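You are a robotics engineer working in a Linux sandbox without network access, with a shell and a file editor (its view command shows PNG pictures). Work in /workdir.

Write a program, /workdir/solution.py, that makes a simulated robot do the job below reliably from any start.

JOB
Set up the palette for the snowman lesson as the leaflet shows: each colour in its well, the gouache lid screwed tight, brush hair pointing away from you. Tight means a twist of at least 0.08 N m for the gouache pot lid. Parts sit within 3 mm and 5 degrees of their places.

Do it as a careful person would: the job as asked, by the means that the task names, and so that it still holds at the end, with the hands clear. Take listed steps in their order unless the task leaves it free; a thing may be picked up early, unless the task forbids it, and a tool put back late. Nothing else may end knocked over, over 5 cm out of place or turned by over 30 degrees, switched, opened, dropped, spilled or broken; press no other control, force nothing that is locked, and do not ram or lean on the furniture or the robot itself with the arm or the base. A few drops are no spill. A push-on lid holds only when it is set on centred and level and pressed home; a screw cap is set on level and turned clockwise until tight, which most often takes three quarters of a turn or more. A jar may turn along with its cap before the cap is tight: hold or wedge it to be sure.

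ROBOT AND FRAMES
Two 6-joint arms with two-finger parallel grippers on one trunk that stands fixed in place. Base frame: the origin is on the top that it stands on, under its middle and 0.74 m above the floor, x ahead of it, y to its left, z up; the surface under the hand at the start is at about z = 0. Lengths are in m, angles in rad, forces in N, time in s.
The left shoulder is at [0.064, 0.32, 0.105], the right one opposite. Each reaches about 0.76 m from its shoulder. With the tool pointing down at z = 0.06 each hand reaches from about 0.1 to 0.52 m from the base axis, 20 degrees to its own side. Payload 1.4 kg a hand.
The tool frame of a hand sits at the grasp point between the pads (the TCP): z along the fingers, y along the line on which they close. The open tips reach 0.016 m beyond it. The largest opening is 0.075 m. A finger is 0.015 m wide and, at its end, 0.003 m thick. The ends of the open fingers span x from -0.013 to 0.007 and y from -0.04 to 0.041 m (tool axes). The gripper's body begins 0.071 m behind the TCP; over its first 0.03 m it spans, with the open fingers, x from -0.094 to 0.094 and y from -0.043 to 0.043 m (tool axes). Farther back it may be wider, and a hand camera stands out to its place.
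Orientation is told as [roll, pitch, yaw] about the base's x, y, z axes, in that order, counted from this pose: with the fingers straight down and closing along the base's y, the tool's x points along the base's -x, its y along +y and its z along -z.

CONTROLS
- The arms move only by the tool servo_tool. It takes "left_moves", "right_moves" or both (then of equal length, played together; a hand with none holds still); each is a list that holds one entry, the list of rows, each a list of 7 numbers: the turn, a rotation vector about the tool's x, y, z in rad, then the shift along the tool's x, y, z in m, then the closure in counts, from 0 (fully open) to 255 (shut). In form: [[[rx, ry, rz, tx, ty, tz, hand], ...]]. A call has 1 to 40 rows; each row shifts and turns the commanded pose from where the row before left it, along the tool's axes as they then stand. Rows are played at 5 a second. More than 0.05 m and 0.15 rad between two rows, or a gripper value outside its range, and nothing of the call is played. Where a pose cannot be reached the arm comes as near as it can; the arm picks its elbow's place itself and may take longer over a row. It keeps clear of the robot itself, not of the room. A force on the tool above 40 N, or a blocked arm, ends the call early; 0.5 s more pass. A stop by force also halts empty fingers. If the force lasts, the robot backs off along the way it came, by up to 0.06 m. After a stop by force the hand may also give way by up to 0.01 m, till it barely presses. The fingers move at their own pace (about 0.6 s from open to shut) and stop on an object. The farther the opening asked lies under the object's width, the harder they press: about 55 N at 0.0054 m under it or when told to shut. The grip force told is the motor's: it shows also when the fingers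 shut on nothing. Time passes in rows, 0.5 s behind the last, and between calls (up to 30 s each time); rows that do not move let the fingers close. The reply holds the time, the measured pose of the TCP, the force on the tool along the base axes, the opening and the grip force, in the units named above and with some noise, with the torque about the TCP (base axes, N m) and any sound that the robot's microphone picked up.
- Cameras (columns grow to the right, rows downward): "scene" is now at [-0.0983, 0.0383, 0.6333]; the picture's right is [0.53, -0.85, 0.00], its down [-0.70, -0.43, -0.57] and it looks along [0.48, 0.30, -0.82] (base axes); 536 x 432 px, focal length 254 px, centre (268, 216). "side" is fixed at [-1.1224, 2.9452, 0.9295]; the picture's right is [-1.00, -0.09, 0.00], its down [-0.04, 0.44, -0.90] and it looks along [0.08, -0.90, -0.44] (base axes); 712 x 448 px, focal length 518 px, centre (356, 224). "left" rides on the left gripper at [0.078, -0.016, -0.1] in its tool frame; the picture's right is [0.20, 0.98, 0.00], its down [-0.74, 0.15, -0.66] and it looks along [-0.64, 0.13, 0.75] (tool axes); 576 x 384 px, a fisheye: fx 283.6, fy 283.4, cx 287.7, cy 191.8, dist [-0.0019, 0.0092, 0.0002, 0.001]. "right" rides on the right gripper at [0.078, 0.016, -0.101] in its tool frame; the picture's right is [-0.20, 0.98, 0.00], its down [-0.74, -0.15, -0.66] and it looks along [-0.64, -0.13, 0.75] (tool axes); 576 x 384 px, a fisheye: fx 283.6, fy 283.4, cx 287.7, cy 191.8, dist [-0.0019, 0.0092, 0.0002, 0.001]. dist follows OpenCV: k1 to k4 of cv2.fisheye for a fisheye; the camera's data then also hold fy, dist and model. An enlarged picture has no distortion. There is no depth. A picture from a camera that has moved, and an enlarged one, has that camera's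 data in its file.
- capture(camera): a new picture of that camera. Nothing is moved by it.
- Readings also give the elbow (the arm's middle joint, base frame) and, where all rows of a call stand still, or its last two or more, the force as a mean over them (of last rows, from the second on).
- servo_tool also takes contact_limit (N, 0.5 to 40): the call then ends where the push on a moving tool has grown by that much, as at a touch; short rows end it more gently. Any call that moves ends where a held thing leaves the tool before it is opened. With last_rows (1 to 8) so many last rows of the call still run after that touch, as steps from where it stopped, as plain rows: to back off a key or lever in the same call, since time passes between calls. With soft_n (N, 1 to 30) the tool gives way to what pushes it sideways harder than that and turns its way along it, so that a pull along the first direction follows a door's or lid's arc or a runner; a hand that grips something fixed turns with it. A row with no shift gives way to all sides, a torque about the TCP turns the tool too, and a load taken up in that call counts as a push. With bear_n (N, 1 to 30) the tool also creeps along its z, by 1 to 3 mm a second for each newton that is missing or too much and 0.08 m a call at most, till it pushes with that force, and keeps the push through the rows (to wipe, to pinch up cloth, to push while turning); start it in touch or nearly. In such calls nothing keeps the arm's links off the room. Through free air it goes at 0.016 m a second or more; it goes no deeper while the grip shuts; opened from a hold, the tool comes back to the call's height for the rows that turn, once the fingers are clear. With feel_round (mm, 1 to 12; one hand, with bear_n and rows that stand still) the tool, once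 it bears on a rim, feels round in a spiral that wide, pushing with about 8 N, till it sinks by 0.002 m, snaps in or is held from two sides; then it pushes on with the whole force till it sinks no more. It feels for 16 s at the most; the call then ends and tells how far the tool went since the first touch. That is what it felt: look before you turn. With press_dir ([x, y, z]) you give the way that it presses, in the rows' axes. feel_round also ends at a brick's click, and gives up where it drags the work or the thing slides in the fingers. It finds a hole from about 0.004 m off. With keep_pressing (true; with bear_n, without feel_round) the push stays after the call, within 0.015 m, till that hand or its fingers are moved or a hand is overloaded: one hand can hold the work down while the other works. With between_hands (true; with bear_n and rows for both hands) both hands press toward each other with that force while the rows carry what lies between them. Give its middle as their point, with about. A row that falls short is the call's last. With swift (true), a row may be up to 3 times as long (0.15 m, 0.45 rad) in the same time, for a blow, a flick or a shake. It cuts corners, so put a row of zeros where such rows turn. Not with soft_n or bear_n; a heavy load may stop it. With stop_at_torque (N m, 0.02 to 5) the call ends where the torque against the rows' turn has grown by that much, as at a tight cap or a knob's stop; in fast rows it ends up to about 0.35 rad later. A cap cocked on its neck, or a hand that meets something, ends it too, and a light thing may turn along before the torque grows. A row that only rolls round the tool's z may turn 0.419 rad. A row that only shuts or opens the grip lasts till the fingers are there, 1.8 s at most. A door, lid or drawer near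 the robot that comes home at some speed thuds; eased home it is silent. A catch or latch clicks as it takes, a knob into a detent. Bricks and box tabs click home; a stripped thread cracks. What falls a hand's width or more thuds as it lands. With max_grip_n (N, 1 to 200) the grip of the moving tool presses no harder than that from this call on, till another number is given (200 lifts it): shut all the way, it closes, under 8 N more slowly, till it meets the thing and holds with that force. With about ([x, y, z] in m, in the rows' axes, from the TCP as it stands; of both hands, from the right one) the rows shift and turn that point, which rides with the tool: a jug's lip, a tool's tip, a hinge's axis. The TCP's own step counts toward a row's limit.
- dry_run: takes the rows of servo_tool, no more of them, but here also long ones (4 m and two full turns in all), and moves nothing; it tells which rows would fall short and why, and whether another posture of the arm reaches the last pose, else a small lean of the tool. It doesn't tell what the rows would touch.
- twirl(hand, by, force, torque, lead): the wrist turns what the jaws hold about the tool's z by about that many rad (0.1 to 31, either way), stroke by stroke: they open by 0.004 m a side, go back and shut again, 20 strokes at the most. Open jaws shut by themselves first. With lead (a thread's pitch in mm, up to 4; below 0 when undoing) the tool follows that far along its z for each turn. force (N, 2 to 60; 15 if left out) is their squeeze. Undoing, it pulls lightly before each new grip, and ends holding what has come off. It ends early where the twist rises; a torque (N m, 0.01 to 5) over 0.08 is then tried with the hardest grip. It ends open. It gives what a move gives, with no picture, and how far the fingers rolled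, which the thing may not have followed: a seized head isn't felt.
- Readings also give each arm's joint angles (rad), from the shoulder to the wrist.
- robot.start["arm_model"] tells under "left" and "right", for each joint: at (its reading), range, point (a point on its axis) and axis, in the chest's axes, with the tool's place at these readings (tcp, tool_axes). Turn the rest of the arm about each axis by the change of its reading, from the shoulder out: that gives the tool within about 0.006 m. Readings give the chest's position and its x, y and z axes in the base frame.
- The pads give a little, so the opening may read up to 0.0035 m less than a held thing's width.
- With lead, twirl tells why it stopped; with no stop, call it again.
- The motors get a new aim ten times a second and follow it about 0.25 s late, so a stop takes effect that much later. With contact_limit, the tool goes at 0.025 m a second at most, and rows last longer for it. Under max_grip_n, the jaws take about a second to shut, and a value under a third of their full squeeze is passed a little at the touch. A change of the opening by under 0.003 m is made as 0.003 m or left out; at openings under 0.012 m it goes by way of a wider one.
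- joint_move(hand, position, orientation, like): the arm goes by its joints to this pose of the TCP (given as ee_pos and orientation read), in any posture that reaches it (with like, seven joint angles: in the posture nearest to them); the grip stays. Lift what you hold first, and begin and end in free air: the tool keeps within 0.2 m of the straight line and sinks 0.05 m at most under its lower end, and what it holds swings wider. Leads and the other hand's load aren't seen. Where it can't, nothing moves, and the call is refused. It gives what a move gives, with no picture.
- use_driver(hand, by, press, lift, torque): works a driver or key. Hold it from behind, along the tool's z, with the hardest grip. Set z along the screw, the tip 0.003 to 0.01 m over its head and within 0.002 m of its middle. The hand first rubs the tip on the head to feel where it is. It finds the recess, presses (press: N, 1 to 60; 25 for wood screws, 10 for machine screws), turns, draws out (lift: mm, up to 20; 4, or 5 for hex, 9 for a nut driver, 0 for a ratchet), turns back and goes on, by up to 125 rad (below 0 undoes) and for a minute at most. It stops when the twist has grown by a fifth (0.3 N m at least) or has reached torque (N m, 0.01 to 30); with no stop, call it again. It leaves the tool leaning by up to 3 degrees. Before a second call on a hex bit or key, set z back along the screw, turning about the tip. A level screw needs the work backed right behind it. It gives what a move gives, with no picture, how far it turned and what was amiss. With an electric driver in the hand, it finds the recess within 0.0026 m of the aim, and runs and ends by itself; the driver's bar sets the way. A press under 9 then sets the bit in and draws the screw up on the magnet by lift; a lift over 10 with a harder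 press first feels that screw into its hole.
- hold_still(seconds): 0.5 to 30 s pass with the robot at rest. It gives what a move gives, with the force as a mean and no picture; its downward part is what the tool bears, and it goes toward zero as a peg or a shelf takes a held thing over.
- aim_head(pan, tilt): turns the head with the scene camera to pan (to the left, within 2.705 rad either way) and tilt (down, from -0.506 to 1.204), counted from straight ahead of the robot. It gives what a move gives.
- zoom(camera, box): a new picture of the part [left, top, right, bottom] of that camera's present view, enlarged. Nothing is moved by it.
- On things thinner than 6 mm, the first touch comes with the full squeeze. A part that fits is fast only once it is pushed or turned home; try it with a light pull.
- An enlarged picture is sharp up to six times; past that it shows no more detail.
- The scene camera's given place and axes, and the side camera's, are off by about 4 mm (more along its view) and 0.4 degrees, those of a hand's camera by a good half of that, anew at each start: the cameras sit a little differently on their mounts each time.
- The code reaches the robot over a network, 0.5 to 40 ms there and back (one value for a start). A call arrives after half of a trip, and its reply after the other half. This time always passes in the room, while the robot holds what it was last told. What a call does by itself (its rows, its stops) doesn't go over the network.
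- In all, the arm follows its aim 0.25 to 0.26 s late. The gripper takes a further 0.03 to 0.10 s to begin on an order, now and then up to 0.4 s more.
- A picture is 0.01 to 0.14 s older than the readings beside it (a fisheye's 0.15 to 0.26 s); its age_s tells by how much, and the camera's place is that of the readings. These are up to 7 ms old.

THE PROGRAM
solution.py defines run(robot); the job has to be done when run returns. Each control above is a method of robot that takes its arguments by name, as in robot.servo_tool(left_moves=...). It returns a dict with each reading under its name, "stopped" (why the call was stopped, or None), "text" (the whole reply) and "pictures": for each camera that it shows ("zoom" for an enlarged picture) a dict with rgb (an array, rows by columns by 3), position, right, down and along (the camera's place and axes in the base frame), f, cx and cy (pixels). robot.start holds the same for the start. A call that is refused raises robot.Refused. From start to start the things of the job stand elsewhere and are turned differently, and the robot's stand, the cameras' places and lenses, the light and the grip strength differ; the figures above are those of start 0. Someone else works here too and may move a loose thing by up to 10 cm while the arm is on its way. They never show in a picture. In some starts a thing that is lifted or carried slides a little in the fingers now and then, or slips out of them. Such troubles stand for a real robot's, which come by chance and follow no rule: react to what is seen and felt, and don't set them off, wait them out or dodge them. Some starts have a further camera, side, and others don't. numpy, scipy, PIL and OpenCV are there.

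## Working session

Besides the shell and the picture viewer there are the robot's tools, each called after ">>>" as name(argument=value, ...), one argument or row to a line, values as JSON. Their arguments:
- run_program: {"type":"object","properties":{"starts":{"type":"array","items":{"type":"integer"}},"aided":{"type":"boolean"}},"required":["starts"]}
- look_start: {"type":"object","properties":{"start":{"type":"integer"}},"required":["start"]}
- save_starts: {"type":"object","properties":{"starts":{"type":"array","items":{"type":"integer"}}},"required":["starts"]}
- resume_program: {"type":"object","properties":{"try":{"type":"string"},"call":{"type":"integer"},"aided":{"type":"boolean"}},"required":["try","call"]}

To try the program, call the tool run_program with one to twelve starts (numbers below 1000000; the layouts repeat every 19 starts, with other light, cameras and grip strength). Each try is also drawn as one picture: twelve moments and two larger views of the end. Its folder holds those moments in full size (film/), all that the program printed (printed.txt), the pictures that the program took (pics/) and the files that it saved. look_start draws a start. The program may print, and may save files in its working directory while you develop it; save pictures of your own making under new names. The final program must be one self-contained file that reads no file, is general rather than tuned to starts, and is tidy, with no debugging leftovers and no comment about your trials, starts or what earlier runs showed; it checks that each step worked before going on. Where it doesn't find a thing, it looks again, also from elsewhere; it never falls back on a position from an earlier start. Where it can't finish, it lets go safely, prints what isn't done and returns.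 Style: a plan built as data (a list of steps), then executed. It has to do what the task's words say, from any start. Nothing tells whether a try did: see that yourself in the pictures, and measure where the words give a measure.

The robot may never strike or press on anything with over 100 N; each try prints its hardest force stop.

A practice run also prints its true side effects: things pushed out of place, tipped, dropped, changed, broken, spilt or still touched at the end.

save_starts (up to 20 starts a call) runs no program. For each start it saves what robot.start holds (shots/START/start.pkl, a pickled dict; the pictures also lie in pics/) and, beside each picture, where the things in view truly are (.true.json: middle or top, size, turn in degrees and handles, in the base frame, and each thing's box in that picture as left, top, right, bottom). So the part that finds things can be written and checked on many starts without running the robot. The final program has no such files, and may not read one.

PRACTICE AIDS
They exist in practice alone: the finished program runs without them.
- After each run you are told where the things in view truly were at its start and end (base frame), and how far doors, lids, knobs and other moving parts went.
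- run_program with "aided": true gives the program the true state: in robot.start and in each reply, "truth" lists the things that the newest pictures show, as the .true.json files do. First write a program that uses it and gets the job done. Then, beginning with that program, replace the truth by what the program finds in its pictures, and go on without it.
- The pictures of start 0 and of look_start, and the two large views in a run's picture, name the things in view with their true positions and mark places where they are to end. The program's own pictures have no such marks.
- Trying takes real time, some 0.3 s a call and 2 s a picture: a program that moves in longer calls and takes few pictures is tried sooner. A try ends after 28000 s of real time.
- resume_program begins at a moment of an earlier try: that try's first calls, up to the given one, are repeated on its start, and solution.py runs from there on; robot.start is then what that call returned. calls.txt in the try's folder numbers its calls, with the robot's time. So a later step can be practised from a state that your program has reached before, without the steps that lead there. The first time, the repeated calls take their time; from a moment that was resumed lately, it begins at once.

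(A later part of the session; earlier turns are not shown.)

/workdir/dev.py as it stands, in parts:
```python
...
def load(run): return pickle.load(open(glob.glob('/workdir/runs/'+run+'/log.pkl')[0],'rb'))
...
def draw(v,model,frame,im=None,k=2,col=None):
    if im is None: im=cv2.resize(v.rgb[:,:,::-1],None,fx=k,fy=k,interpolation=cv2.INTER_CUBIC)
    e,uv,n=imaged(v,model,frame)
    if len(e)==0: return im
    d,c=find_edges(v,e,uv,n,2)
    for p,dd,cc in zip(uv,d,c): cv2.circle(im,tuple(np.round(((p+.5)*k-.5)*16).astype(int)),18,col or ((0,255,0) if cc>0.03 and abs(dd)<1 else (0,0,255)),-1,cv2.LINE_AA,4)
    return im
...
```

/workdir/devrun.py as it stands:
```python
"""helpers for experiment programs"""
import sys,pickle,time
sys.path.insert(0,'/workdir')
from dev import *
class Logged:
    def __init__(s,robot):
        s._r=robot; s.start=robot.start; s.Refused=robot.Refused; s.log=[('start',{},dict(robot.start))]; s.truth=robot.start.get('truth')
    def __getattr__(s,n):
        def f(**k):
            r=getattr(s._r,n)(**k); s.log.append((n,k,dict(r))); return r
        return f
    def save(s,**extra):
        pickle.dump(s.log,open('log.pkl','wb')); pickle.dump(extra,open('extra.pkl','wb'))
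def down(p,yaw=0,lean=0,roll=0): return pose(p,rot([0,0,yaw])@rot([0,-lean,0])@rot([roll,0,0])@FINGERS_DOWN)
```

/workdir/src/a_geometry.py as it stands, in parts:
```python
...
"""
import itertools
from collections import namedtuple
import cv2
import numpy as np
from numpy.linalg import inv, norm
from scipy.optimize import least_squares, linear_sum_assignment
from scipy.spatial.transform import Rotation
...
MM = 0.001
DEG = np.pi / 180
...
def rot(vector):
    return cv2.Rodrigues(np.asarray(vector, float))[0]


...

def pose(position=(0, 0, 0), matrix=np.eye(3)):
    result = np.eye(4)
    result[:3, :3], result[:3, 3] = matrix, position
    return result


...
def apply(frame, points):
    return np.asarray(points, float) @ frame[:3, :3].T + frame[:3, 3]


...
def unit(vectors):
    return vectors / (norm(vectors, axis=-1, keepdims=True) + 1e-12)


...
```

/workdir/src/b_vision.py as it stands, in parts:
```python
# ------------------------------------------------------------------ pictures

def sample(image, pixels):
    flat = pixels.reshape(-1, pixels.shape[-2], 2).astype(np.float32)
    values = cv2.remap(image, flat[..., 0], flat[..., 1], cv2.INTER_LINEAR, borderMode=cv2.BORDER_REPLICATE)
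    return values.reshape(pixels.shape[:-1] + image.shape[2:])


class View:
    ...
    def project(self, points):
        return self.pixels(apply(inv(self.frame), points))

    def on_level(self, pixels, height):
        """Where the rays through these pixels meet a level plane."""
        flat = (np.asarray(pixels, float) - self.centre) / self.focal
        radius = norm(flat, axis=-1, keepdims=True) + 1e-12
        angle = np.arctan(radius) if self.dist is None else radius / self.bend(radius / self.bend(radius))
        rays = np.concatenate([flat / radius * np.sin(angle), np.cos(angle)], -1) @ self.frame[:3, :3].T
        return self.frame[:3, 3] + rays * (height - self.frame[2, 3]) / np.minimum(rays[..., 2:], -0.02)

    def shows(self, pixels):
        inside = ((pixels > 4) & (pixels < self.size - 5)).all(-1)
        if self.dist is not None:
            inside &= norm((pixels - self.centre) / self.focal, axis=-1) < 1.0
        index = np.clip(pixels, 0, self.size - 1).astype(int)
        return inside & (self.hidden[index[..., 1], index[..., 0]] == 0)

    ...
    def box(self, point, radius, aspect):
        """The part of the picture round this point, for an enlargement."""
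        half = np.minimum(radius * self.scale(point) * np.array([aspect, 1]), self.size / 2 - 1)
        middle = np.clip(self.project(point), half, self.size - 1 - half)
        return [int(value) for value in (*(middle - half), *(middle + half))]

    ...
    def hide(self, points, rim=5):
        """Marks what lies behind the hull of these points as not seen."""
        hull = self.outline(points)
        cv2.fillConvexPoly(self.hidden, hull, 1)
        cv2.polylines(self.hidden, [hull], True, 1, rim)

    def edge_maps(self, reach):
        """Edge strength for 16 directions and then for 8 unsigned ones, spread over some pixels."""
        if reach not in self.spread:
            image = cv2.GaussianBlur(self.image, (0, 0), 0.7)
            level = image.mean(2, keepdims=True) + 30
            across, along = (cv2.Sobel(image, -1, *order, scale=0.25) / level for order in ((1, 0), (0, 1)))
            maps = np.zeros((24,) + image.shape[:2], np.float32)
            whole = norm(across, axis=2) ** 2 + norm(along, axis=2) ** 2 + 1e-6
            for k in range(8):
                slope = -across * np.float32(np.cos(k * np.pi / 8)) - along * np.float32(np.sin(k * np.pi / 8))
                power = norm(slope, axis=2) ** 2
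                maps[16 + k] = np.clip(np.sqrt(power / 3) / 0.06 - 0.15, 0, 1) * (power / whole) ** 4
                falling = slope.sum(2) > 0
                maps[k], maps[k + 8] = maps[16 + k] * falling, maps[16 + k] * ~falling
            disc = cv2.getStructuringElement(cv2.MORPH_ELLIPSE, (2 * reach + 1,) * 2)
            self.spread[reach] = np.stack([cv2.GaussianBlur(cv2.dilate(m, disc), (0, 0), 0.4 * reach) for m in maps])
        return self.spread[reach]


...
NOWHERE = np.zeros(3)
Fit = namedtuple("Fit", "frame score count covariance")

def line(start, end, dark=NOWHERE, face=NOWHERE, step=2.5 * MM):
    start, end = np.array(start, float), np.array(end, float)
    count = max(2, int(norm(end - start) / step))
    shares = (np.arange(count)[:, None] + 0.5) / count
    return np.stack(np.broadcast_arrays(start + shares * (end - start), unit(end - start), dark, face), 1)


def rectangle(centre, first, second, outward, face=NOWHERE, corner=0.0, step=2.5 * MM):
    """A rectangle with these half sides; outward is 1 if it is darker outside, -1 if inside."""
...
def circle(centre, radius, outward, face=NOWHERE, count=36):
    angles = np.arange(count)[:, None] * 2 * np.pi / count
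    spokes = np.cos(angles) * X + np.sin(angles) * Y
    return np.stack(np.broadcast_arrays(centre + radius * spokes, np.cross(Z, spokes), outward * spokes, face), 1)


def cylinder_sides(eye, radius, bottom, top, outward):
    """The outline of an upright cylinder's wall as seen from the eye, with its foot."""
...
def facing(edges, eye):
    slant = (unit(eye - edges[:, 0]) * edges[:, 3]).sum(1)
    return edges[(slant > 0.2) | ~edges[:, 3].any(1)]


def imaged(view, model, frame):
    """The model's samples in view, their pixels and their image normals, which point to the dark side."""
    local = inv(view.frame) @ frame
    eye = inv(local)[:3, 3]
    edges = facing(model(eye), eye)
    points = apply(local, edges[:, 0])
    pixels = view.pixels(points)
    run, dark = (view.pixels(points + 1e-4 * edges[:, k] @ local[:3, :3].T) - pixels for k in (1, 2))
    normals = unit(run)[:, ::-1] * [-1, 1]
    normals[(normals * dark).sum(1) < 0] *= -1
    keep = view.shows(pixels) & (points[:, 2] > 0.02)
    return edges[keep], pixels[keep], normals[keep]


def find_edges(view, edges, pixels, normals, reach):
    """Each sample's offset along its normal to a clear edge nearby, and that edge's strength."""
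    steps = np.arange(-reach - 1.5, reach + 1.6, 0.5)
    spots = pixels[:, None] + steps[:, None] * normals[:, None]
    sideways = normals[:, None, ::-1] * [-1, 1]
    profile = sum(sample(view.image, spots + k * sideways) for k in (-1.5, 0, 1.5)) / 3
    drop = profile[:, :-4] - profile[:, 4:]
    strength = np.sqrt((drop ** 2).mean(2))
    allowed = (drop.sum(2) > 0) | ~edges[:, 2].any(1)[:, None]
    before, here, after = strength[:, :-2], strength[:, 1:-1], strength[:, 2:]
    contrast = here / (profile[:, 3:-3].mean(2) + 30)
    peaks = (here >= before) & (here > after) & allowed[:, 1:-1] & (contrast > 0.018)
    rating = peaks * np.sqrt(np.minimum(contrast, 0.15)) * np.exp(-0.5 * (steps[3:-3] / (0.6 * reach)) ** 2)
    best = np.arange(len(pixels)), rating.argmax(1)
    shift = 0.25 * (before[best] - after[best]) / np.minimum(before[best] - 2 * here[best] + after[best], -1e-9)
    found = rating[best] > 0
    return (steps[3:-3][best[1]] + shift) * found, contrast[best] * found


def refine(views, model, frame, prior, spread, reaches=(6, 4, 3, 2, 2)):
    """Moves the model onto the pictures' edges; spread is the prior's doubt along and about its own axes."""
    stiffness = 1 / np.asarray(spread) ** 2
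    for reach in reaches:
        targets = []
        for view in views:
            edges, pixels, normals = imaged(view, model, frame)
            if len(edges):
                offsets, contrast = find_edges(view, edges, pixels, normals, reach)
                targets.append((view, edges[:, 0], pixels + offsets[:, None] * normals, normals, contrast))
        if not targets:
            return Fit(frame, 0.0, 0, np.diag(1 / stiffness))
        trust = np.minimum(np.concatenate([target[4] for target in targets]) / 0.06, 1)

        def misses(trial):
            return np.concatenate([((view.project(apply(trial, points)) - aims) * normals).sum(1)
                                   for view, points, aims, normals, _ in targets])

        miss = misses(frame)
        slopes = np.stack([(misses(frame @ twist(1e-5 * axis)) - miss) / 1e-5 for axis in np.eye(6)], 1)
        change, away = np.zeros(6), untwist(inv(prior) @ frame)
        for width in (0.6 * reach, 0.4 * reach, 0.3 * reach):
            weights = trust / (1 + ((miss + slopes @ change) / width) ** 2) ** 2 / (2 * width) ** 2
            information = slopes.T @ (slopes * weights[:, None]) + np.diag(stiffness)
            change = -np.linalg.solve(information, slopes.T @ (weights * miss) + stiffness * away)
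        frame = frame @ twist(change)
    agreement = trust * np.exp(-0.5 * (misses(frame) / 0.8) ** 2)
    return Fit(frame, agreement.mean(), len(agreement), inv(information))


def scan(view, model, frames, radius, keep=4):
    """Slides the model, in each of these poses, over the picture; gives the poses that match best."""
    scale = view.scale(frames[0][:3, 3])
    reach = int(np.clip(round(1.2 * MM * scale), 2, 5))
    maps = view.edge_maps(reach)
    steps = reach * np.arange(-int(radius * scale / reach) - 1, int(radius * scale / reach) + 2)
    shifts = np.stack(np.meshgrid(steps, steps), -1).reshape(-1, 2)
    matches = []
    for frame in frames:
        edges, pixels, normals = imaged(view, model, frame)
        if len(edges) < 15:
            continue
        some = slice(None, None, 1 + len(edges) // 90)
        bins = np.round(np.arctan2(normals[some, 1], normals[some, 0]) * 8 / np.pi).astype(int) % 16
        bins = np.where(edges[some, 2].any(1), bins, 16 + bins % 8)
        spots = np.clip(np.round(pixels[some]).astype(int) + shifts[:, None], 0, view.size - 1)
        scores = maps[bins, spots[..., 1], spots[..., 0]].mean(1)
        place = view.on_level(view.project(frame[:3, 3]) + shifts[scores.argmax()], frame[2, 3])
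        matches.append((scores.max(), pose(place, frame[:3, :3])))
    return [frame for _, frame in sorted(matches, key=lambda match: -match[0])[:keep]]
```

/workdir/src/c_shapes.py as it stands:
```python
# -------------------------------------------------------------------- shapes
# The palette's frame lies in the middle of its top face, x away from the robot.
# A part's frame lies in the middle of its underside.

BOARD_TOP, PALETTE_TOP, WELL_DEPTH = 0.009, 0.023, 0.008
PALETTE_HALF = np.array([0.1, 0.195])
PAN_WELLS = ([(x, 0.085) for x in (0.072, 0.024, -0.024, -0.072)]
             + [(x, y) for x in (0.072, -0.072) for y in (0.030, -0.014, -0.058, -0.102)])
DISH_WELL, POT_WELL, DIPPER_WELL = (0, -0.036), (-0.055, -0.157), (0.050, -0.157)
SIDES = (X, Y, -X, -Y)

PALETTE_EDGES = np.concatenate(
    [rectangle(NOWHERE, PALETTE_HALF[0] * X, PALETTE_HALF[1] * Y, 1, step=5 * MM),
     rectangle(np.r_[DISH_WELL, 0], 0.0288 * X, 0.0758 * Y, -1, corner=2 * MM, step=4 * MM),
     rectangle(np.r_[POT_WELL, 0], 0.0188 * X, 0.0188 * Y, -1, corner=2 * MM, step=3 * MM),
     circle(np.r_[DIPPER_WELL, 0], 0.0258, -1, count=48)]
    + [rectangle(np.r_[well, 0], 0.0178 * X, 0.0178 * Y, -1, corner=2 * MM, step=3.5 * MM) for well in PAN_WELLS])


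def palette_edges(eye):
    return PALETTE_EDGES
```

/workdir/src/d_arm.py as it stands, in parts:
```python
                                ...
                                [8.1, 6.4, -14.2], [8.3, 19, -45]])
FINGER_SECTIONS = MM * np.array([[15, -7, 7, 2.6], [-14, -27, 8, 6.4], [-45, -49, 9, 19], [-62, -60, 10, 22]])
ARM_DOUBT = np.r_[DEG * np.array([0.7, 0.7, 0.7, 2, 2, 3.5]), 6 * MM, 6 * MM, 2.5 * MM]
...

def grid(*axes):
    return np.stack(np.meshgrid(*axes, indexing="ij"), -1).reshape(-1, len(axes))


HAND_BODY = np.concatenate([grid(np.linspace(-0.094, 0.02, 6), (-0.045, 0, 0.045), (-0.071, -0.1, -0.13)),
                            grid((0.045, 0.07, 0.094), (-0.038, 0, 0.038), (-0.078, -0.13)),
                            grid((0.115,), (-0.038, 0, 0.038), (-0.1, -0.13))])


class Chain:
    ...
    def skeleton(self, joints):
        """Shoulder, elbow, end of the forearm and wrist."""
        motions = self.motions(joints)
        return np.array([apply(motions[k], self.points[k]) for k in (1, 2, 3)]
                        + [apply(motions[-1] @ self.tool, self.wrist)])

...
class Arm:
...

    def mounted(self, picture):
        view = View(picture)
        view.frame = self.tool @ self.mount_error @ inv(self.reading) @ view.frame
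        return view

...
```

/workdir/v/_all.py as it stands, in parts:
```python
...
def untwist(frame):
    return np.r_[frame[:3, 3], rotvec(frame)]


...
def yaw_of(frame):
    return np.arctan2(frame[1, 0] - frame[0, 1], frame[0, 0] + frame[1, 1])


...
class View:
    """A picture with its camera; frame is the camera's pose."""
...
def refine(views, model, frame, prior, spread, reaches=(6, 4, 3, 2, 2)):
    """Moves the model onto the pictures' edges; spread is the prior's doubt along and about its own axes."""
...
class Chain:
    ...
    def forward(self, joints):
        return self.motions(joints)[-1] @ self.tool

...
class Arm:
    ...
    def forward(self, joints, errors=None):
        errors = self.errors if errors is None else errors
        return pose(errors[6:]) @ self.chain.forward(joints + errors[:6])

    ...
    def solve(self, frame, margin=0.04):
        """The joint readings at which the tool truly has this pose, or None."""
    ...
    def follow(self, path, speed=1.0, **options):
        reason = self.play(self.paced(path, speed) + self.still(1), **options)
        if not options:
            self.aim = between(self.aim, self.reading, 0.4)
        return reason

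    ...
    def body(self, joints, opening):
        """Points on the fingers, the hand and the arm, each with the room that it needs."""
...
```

View /workdir/v/a.png

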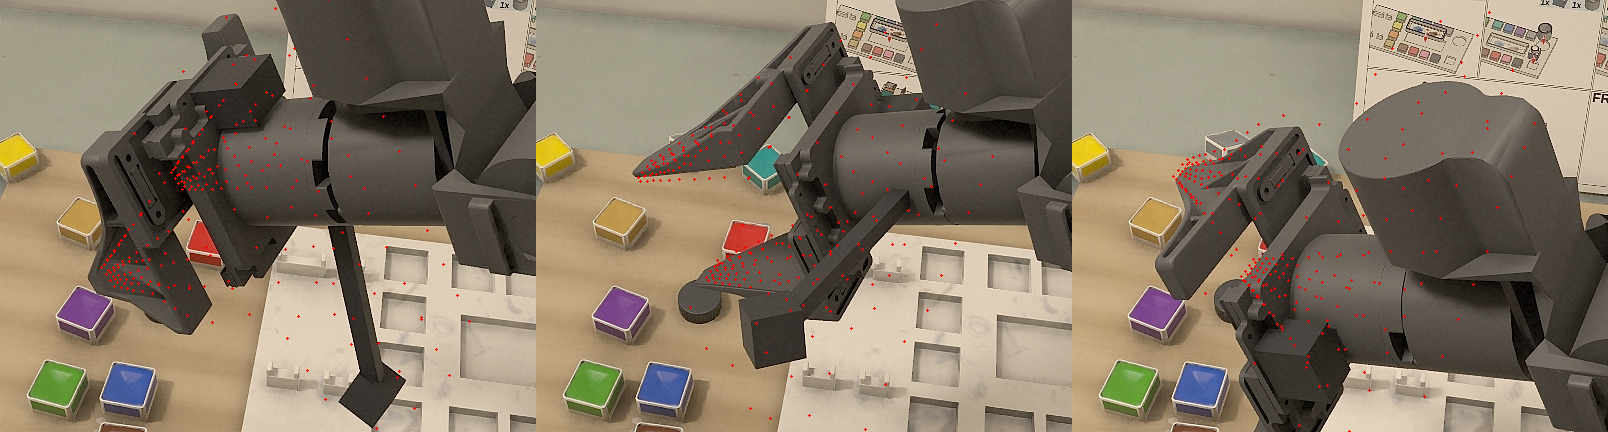

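```bash
cd /workdir && python3 - <<'E'
p='src/d_arm.py'; s=open(p).read()
s=s.replace("[-62, -60, 10, 22]","[-62, -88, 10, 24]")
s=s.replace('''HAND_BODY = np.concatenate([grid(np.linspace(-0.094, 0.02, 6), (-0.045, 0, 0.045), (-0.071, -0.1, -0.13)),
                            grid((0.045, 0.07, 0.094), (-0.038, 0, 0.038), (-0.078, -0.13)),
                            grid((0.115,), (-0.038, 0, 0.038), (-0.1, -0.13))])
''','''HAND_BODY = np.concatenate([grid(np.linspace(-0.094, 0.008, 5), (-0.044, 0, 0.044), (-0.071, -0.1, -0.13)),
                            grid((0.04, 0.065, 0.094), (-0.032, 0, 0.032), (-0.088, -0.13)),
                            grid((0.112,), (-0.032, 0, 0.032), (-0.105, -0.13))])
''')
g='''def grid(*axes):
    return np.stack(np.meshgrid(*axes, indexing="ij"), -1).reshape(-1, len(axes))


'''
s=s.replace(g,'')
open(p,'w').write(s)
p='src/a_geometry.py'; s=open(p).read(); s=s.replace("def pose(position",g+"def pose(position",1)
s=s.replace("import numpy as np\n","import numpy as np\nfrom numpy.lib.stride_tricks import sliding_window_view\n")
open(p,'w').write(s)
p='src/b_vision.py'; s=open(p).read()
s=s.replace('''def sample(image, pixels):''','''BORDER = 120
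UNSEEN = 80


def sample(image, pixels):''').replace("pictures\n\nBORDER","pictures\n\nBORDER")
s=s.replace('''            self.spread[reach] = np.stack([cv2.GaussianBlur(cv2.dilate(m, disc), (0, 0), 0.4 * reach) for m in maps])
''','''            maps = np.stack([cv2.GaussianBlur(cv2.dilate(m, disc), (0, 0), 0.4 * reach)
                             for m in (255 * maps).astype(np.uint8)])
            maps[:, self.hidden > 0] = UNSEEN
            self.spread[reach] = np.pad(maps, ((0, 0), (BORDER, BORDER), (BORDER, BORDER)), constant_values=UNSEEN)
''')
i=s.index('def imaged('); j=s.index('def find_edges(')
s=s[:i]+'''def imaged(view, model, frame):
    """The samples that face the camera, their pixels and their image normals, which point to the dark side."""
    local = inv(view.frame) @ frame
    eye = -local[:3, 3] @ local[:3, :3]
    edges = facing(model(eye), eye)
    points = apply(local, edges[:, 0])
    pixels = view.pixels(points)
    run, dark = (view.pixels(points + 1e-4 * edges[:, k] @ local[:3, :3].T) - pixels for k in (1, 2))
    normals = unit(run)[:, ::-1] * [-1, 1]
    normals[(normals * dark).sum(1) < 0] *= -1
    pixels[points[:, 2] < 0.02] = -1e4
    return edges, pixels, normals


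'''+s[j:]
s=s.replace('Fit = namedtuple("Fit", "frame score count covariance")','Fit = namedtuple("Fit", "frame score seen covariance")')
s=s.replace('''        targets = []
        for view in views:
            edges, pixels, normals = imaged(view, model, frame)
            if len(edges):
                offsets''','''        targets, seen = [], 0.0
        for view in views:
            edges, pixels, normals = imaged(view, model, frame)
            shown = view.shows(pixels)
            edges, pixels, normals = edges[shown], pixels[shown], normals[shown]
            if len(edges) > 5:
                seen = max(seen, shown.mean())
                offsets''')
s=s.replace("return Fit(frame, 0.0, 0, np.diag(1 / stiffness))","return Fit(frame, 0.0, 0.0, np.diag(1 / stiffness))")
s=s.replace("return Fit(frame, agreement.mean(), len(agreement), inv(information))","return Fit(frame, agreement.mean(), seen, inv(information))")
i=s.index('def scan(')
s=s[:i]+'''def scan(view, model, frames, radius, peaks=1):
    """Slides the model, in each of these poses, over the picture; gives scores and poses, the best first."""
    scale = view.scale(frames[0][:3, 3])
    reach = int(np.clip(round(1.2 * MM * scale), 2, 5))
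    span = min(int(radius * scale / reach) + 1, (BORDER - 30) // reach)
    windows = sliding_window_view(view.edge_maps(reach), (2 * span * reach + 1,) * 2, (1, 2))[..., ::reach, ::reach]
    matches = []
    for frame in frames:
        edges, pixels, normals = imaged(view, model, frame)
        some = slice(None, None, 1 + len(edges) // 100)
        bins = np.round(np.arctan2(normals[some, 1], normals[some, 0]) * 8 / np.pi).astype(int) % 16
        bins = np.where(edges[some, 2].any(1), bins, 16 + bins % 8)
        corners = np.round(pixels[some]).astype(int) + BORDER - span * reach
        inside = ((corners >= 0) & (corners < windows.shape[2:0:-1])).all(1)
        if inside.sum() < 10:
            continue
        total = windows[bins[inside], corners[inside, 1], corners[inside, 0]].sum(0, dtype=np.float32)
        scores = (total + UNSEEN * (~inside).sum()) / (255 * len(inside))
        for _ in range(peaks):
            row, column = np.unravel_index(scores.argmax(), scores.shape)
            pixel = view.project(frame[:3, 3]) + reach * (np.array([column, row]) - span)
            matches.append((scores[row, column], pose(view.on_level(pixel, frame[2, 3]), frame[:3, :3])))
            cv2.circle(scores, (int(column), int(row)), int(0.02 * scale / reach), 0, -1)
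    return sorted(matches, key=lambda match: -match[0])


'''
open(p,'w').write(s)
p='dev.py'; s=open(p).read()
s=s.replace("    if len(e)==0: return im\n","    ok=v.shows(uv); e,uv,n=e[ok],uv[ok],n[ok]\n    if len(e)==0: return im\n")
open(p,'w').write(s)
E
cat >> src/c_shapes.py <<'E'
def near_sides(eye, half):
    return tuple(bool(eye @ side > abs(side[:2]) @ half) for side in SIDES)


def along(side, offset, height, length, dark, face=NOWHERE):
    """A level edge on one side of a box."""
    middle, run = offset * side + height * Z, length * np.cross(Z, side)
    return line(middle - run, middle + run, dark, face)


def label(side, offset, half_width, bottom, top):
    return rectangle(offset * side + (bottom + top) / 2 * Z, half_width * np.cross(Z, side), (top - bottom) / 2 * Z,
                     -1, side, 1 * MM)


@functools.lru_cache(None)
def pan_aspect(nears, open_side, underside):
    parts = []
    for side, near in zip(SIDES, nears):
        if near:
            parts.append(label(side, 0.017, 0.0135, 0.0081, 0.0199))
        if near != underside:
            parts.append(along(side, 0.0161, 0, 0.013, side, side * near))
        if open_side and near:
            parts.append(along(side, 0.0157, 0.022, 0.013, -side))
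        elif open_side:
            parts += [along(side, 0.0158, 0.0211, 0.013, -side), along(side, 0.0169, 0.022, 0.013, side)]
        elif near:
            parts.append(along(side, 0.0169, 0.022, 0.013, side))
    return np.concatenate(parts)


def pan_edges(eye):
    return pan_aspect(near_sides(eye, (0.016, 0.016)), bool(eye[2] - 0.022 > 0.15 * norm(eye)), bool(eye[2] < 0))


@functools.lru_cache(None)
def pot_aspect(nears):
    return np.concatenate([circle(0.046 * Z, 0.0128, 0, Z)]
                          + [label(side, 0.018, 0.0158, 0.002, 0.0252) if near else along(side, 0.0179, 0.0305, 0.015, side)
                             for side, near in zip(SIDES, nears)])


def pot_edges(eye):
    neck = circle(0.045 * Z, 0.0138, 1)
    edges = np.concatenate([pot_aspect(near_sides(eye, (0.018, 0.018))), neck[neck[:, 2] @ eye < 0],
                            cylinder_sides(eye, 0.0138, 0.034, 0.045, 0)[36:]])
    sight = eye - edges[:, 0]
    nearest = np.clip(-(edges[:, 0, :2] * sight[:, :2]).sum(1) / (sight[:, :2] ** 2).sum(1), 0, 1)
    passing = edges[:, 0] + nearest[:, None] * sight
    behind_neck = (norm(passing[:, :2], axis=1) < 0.014) & (passing[:, 2] < 0.052) & (edges[:, 0, 2] < 0.032)
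    return edges[~behind_neck]


def lid_edges(eye):
    top, face = circle(LID_HEIGHT * Z, LID_RADIUS, -1, count=48), circle(LID_HEIGHT * Z, LID_RADIUS - 0.5 * MM, 0)
    towards = unit(eye * [1, 1, 0])
    return np.concatenate([cylinder_sides(eye, LID_RADIUS, 0, LID_HEIGHT, -1), top[top[:, 0] @ towards < 0.002],
                           face[face[:, 0] @ towards > 0.004]])


def dipper_edges(eye):
    return np.concatenate([circle(0.046 * Z, 0.0219, -1, count=48), circle(0.046 * Z, 0.025, 0, count=48),
                           cylinder_sides(eye, 0.0249, 0, 0.044, 0)])


@functools.lru_cache(None)
def dish_aspect(nears):
    parts = []
    for side, near, (offset, length) in zip(SIDES, nears, ((0.0748, 0.022), (0.028, 0.068)) * 2):
        parts += [along(side, offset, 0.021, length, side),
                  along(side, offset - 0.0025, 0.021, length, -side * (not near))]
        if near:
            parts.append(along(side, offset - 0.0014, 0, length, side, side))
    return np.concatenate(parts)


def dish_edges(eye):
    return dish_aspect(near_sides(eye, (0.075, 0.028)))


@functools.lru_cache(None)
def wash_brush_aspect(nears):
    parts = [line([-0.0996, -0.005, height], [-0.0996, 0.005, height], X, step=1.2 * MM)
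             for height in [0.001 if nears[2] else 0.0085]]
    parts += [line([x, -0.013, 0.009], [x, 0.013, 0.009], dark) for x, dark in ((0.0603, NOWHERE), (0.0703, -X))]
    for side, near in ((1, nears[1]), (-1, nears[3])):
        corners = np.array([[-0.097, 0.007], [0.006, 0.007], [0.036, 0.015], [0.06, 0.015]]) * [1, side]
        corners = np.c_[corners, [0.0005 if near else 0.0085] * 4]
        parts += [line(start, end, -side * Y, step=3 * MM) for start, end in zip(corners, corners[1:])]
    return np.concatenate(parts)


def wash_brush_edges(eye):
    return wash_brush_aspect(near_sides(eye, (0.1, 0.007)))


def round_brush_edges(eye):
    towards = unit((eye - 0.006 * Z) * [0, 1, 1])
    across = np.cross(X, towards)
    parts = []
    for side in (across, -across):
        for start, end in (((-0.095, 0.0031), (-0.074, 0.006)), ((-0.074, 0.006), (0.04, 0.006)),
                           ((0.07, 0.0055), (0.081, 0.0056)), ((0.085, 0.0048), (0.095, 0.0008))):
            parts.append(line(*(x * X + 0.006 * Z + radius * side for x, radius in (start, end)), -side, step=3 * MM))
    for x, radius, dark in ((-0.095, 0.0031, X), (0.04, 0.006, -X), (0.0685, 0.0052, X)):
        middle = x * X + 0.006 * Z + 0.9 * radius * towards * (-1 if x < 0 and eye[0] < x else 1)
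        parts.append(line(middle - 0.6 * radius * across, middle + 0.6 * radius * across, dark, step=0.8 * MM))
    return np.concatenate(parts)


# half: half length and half width. rounding: the corners' radius. period: the least turn after which it looks the
# same (0: any). pinch: where the pads take it. width: what lies between them. swatch: points that show its colour.
Kind = namedtuple("Kind", "edges half height rounding period pinch width swatch")
LID_RADIUS, LID_HEIGHT = 0.0172, 0.0135
SPOTS = grid(*[np.linspace(-0.009, 0.009, 5)] * 2, (0,))
PAN = Kind(pan_edges, (0.017, 0.017), 0.022, 0.003, np.pi / 2, 0.0185 * Z, 0.034, SPOTS + 0.02 * Z)
POT = Kind(pot_edges, (0.018, 0.018), 0.046, 0.003, np.pi / 2, 0.024 * Z, 0.036, 0.8 * SPOTS + 0.046 * Z)
LID = Kind(lid_edges, (LID_RADIUS,) * 2, LID_HEIGHT, LID_RADIUS, 0, 0.011 * Z, 2 * LID_RADIUS, SPOTS + LID_HEIGHT * Z)
DIPPER = Kind(dipper_edges, (0.025, 0.025), 0.046, 0.025, 0, 0.036 * Z, 0.05, SPOTS + 0.046 * Z)
DISH = Kind(dish_edges, (0.075, 0.028), 0.021, 0.006, np.pi, 0.0185 * Z, 0.056, SPOTS + [-0.028, 0, 0.003])
WASH_BRUSH = Kind(wash_brush_edges, (0.1, 0.015), 0.009, 0.005, 2 * np.pi, np.array([-0.033, 0, 0.0075]), 0.014,
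                  SPOTS * [4, 0.3, 0] + 0.009 * Z)
ROUND_BRUSH = Kind(round_brush_edges, (0.096, 0.006), 0.012, 0.005, 2 * np.pi, np.array([-0.033, 0, 0.0085]), 0.012,
                   SPOTS * [4, 0.2, 0] + [-0.02, 0, 0.006])


E
sed -i 's/^import itertools/import functools\nimport itertools/' src/a_geometry.py
cat > src/e_desk.py <<'E'
# ------------------------------------------------------------------ the desk

Solid = namedtuple("Solid", "frame half rounding")
BOARD_HALF = np.array([0.17, 0.45])
CUBE = grid(*[(-1, 1)] * 3)


def block(low, high, rounding=0.0):
    return Solid(pose(np.add(low, high) / 2), np.subtract(high, low) / 2, rounding)


def moved(frame, solid):
    return solid._replace(frame=frame @ solid.frame)


def post(centre, radius, height):
    return moved(pose(centre), block((-radius, -radius, 0), (radius, radius, height), radius))


FURNITURE = [
    block((*-PALETTE_HALF, -0.05), (*PALETTE_HALF, 0)),
    block((*-BOARD_HALF, -0.05), (*BOARD_HALF, BOARD_TOP - PALETTE_TOP)),
    block((-1, -1, -0.1), (1, 1, -PALETTE_TOP)),
    *(block((x - 0.004, 0.119, 0), (x + 0.004, 0.191, 0.023)) for x in (-0.055, 0.051)),
    *(block((x - 0.004, -0.427, -0.02), (x + 0.004, -0.34, 0.01)) for x in (-0.055, 0.051)),
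    moved(pose((0.188, 0, -PALETTE_TOP), rot(24 * DEG * Y)), block((0, -0.215, 0), (0.03, 0.215, 0.31))),
    block((-0.07, 0.5, -0.05), (0.19, 0.7, 0.04), 0.06),
    block((0.39, -1, -0.1), (0.6, 1, 1)),
    block((-1.2, -1, -0.1), (1, -0.72, 1))]
MAST = [post(NOWHERE, 0.052, 0.012), post(NOWHERE, 0.042, 0.04), post(NOWHERE, 0.027, 0.7)]


class Obstacles:
    def __init__(self, solids):
        inverses = np.array([inv(solid.frame) for solid in solids])
        self.turns, self.shifts = inverses[:, :3, :3].transpose(0, 2, 1), inverses[:, None, :3, 3]
        self.rounding = np.array([solid.rounding for solid in solids])[:, None]
        self.core = np.array([solid.half - solid.rounding * (X + Y) for solid in solids])[:, None]

    def distances(self, points):
        """From each solid to each point; below zero inside."""
        x, y, z = np.moveaxis(np.abs(points @ self.turns + self.shifts) - self.core, 2, 0)
        side = np.hypot(np.maximum(x, 0), np.maximum(y, 0)) + np.minimum(np.maximum(x, y), 0) - self.rounding
        return np.hypot(np.maximum(side, 0), np.maximum(z, 0)) + np.minimum(np.maximum(side, z), 0)

    def clearance(self, points, room=0.0):
        return (self.distances(points) - room).min()


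class Thing:
    """A part of the job. home is its place in the palette's frame, frame its last known pose."""

    def __init__(self, name, kind, colour, place, yaw=0.0):
        self.name, self.kind, self.colour = name, kind, np.array(colour, float)
        self.home = pose(place, rot(yaw * Z))
        self.frame = None
        self.placed = False
        length, width = kind.half
        self.shape = block((-length, -width, 0), (length, width, kind.height), kind.rounding)
        rim = grid(np.linspace(-length, length, 3 + int(length / 0.015)), np.linspace(-width, width, 3), (0, kind.height))
        core = np.clip(rim, (kind.rounding - length, kind.rounding - width, 0), (length - kind.rounding, width - kind.rounding, 1))
        self.skin = core + kind.rounding * unit(rim - core)

    def middle(self, frame=None):
        return apply(self.frame if frame is None else frame, self.kind.height / 2 * Z)

    def solid(self):
        return moved(self.frame, self.shape)


class Desk:
    """What is known of the workplace."""

    def __init__(self, palette, things, arms):
        self.palette, self.things, self.arms = palette, things, arms

    def ground(self, point):
        """The height of what a thing would stand on at this point."""
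        offset = np.abs(apply(inv(self.palette), point)[:2])
        return PALETTE_TOP if (offset < PALETTE_HALF).all() else BOARD_TOP if (offset < BOARD_HALF).all() else 0.0

    def lying(self, *but):
        held = [arm.load for arm in self.arms]
        return [thing for thing in self.things if thing.frame is not None and thing not in held and thing not in but]

    def obstacles(self, arm, *but):
        solids = [moved(self.palette, solid) for solid in FURNITURE] + MAST
        solids += [thing.solid() for thing in self.lying(*but)]
        for other in self.arms:
            solids.append(moved(pose(other.chain.base), block((-0.037, -0.102, 0), (0.037, 0.102, 0.008))))
            solids.append(post(other.chain.base, 0.045, 0.06))
            solids.append(post(other.chain.skeleton(other.joints)[0] * [1, 1, 0], 0.04, 0.15))
            if other is not arm:
                solids += [post(point - radius * Z, radius, 2 * radius) for point, radius in other.balls()[2:]]
        return Obstacles(solids)

    def hide_robot(self, view):
        balls = [ball for arm in self.arms for ball in arm.balls()]
        balls += [(np.array([-0.2 * height, 0, height]), 0.03) for height in np.arange(0.03, 0.5, 0.03)]
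        for point, radius in balls:
            if apply(inv(view.frame), point)[2] > 2 * radius:
                view.hide(point + radius * unit(grid(*[(-1, 0, 1)] * 3)))


E
python3 - <<'E'
p='/workdir/src/d_arm.py'; s=open(p).read()
s=s.replace('''    def mounted(self, picture):''','''    def balls(self):
        """The arm as it stands, roughly, as centres and radii."""
        bones = self.chain.skeleton(self.joints)
        chain = np.concatenate([[self.chain.base + 0.04 * Z], np.linspace(bones[0], bones[1], 7),
                                np.linspace(bones[1], bones[2], 7)[1:], bones[3:]])
        hand = apply(self.tool, [[-0.044, 0, -0.1], [-0.044, 0, -0.06], [0, 0, -0.015], [0.08, 0, -0.11]])
        return list(zip([*chain, *hand], [0.035] * 7 + [0.05] * 8 + [0.06, 0.07, 0.04, 0.035]))

    def mounted(self, picture):''')
open(p,'w').write(s)
E
python3 -c "from dev import *; print(len(pan_edges(np.array([.1,.05,.1]))),len(pot_edges(np.array([.1,.05,.1]))),len(PALETTE_EDGES),len(round_brush_edges(np.array([.1,.05,.1]))))"
```

```text
132 148 858 119
```

```bash
cd /workdir && cat > src/g_motion.py <<'E'
# ------------------------------------------------------------ motion planning

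def polar(arm, heading, radius, height, lean):
    """A tool pose told from the arm's base; the heading counts outward, away from the other arm."""
    turn = rot(arm.sign * heading * Z)
    return pose(arm.chain.base + radius * turn @ X + height * Z, turn @ rot(-lean * Y) @ FINGERS_DOWN)


def room_at(arm, joints, opening, obstacles, loaded=False):
    points, room = arm.body(joints, opening)
    if loaded:
        skin = apply(arm.forward(joints) @ arm.hold, arm.load.skin)
        points, room = np.concatenate([points, skin]), np.r_[room, np.zeros(len(skin))]
    return obstacles.clearance(points, room)


def route(desk, arm, goal):
    """A low, free path of joint angles to the goal, or None."""
    obstacles = desk.obstacles(arm)
    opening = max(arm.opening, WIDEST * (1 - arm.closure / 255))

    def room(joints):
        return room_at(arm, joints, opening, obstacles, arm.load is not None)

    first, last = arm.tool, arm.forward(goal)
    needed = min(0.009, room(arm.joints) - 1 * MM, room(goal) - 1 * MM)
    shares = np.linspace(0, 1, 5 + int(np.abs((goal - arm.joints) * [30, 20, 20, 12, 12, 9]).max()))[1:-1]
    plain = [arm.joints + share * (goal - arm.joints) for share in shares]

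    def detour(lift, retreat, lead):
        for share in shares:
            bump = min(1, share / lead, (1 - share) / lead)
            progress = share if lead > 0.2 else np.clip((share - lead) / (1 - 2 * lead), 0, 1)
            frame = arm.forward(arm.joints + progress * (goal - arm.joints))
            frame[:3, 3] -= bump * retreat * unit((frame[:3, 3] - arm.chain.base) * [1, 1, 0])
            frame[2, 3] = first[2, 3] + progress * (last[2, 3] - first[2, 3]) + bump * lift
            yield arm.solve(frame, 0.005)

    ways = sorted(itertools.product((0, 0.015, 0.035, 0.06), (0, 0.03, 0.08, 0.16, -0.06, -0.13), (0.25, 0.15)),
                  key=lambda way: 2 * way[0] + abs(way[1]) - way[2] / 10)
    for candidate in itertools.chain([detour(*ways[0]), plain], itertools.starmap(detour, ways[1:])):
        path = [arm.joints]
        for joints in candidate:
            if joints is None or np.abs(joints - path[-1]).max() > 0.8 or room(joints) < needed:
                break
            path.append(joints)
        else:
            return path[1:] + [goal]
    return None


E
cat > solution.py <<'E'
import sys; sys.path.insert(0,'/workdir')
from devrun import *
def run(robot):
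    R=Logged(robot); arms=[Arm(R,'left'),Arm(R,'right')]
    t=time.time(); v=View(robot.start['pictures']['scene'])
    m=[x for c in grid((0.27,0.4),np.arange(-0.5,0.51,0.125),(PALETTE_TOP,)) for x in scan(v,palette_edges,[pose(c,rot(a*Z)) for a in np.arange(-9,10,3)*DEG],0.07)]
    m.sort(key=lambda x:-x[0]); f=max((refine([v],palette_edges,k,k,[.03,.03,.006,.01,.01,.1],(5,4,3,2,2)) for _,k in m[:4]),key=lambda f:f.score)
    print(round(m[0][0],2),round(f.score,2),(untwist(f.frame)*1e3).round(1),round(time.time()-t,1))
    P=pose(v.on_level(v.project(f.frame[:3,3]),PALETTE_TOP),rot(yaw_of(f.frame)*Z)); desk=Desk(P,[],arms)
    d=apply(P,[-0.08,0.05,0])-v.frame[:3,3]*[1,0,1]
    R.aim_head(pan=float(np.arctan2(d[1],d[0])),tilt=float(np.arctan2(-d[2],norm(d[:2]))))
    out=[]
    for posture in([(2.3,.45,.17,.55)],[(0,.22,.15,.2)]):
        for a in arms:
            for p in posture:
                q=a.solve(polar(a,*p))
                path=route(desk,a,q) if q is not None and room_at(a,q,.075,desk.obstacles(a))>0.01 else None
                if path is None: print(a.side,'stays'); continue
                r=a.follow(path)
                if r: print(r)
        head=View(R.capture(camera='scene')['pictures']['scene']); vs=[]
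        for c,r in [((0,0,0),.22)]+[(c,.19) for c in grid((-.23,.05),(-.4,-.19,.02,.23,.44),(0,))]:
            vs.append(View(R.zoom(camera='scene',box=head.box(apply(P,c),r,536/432))['pictures']['zoom']))
        out.append((head,vs,[a.reply for a in arms]))
        break
    R.save(P=P)
E
```

```text
(no output)
```

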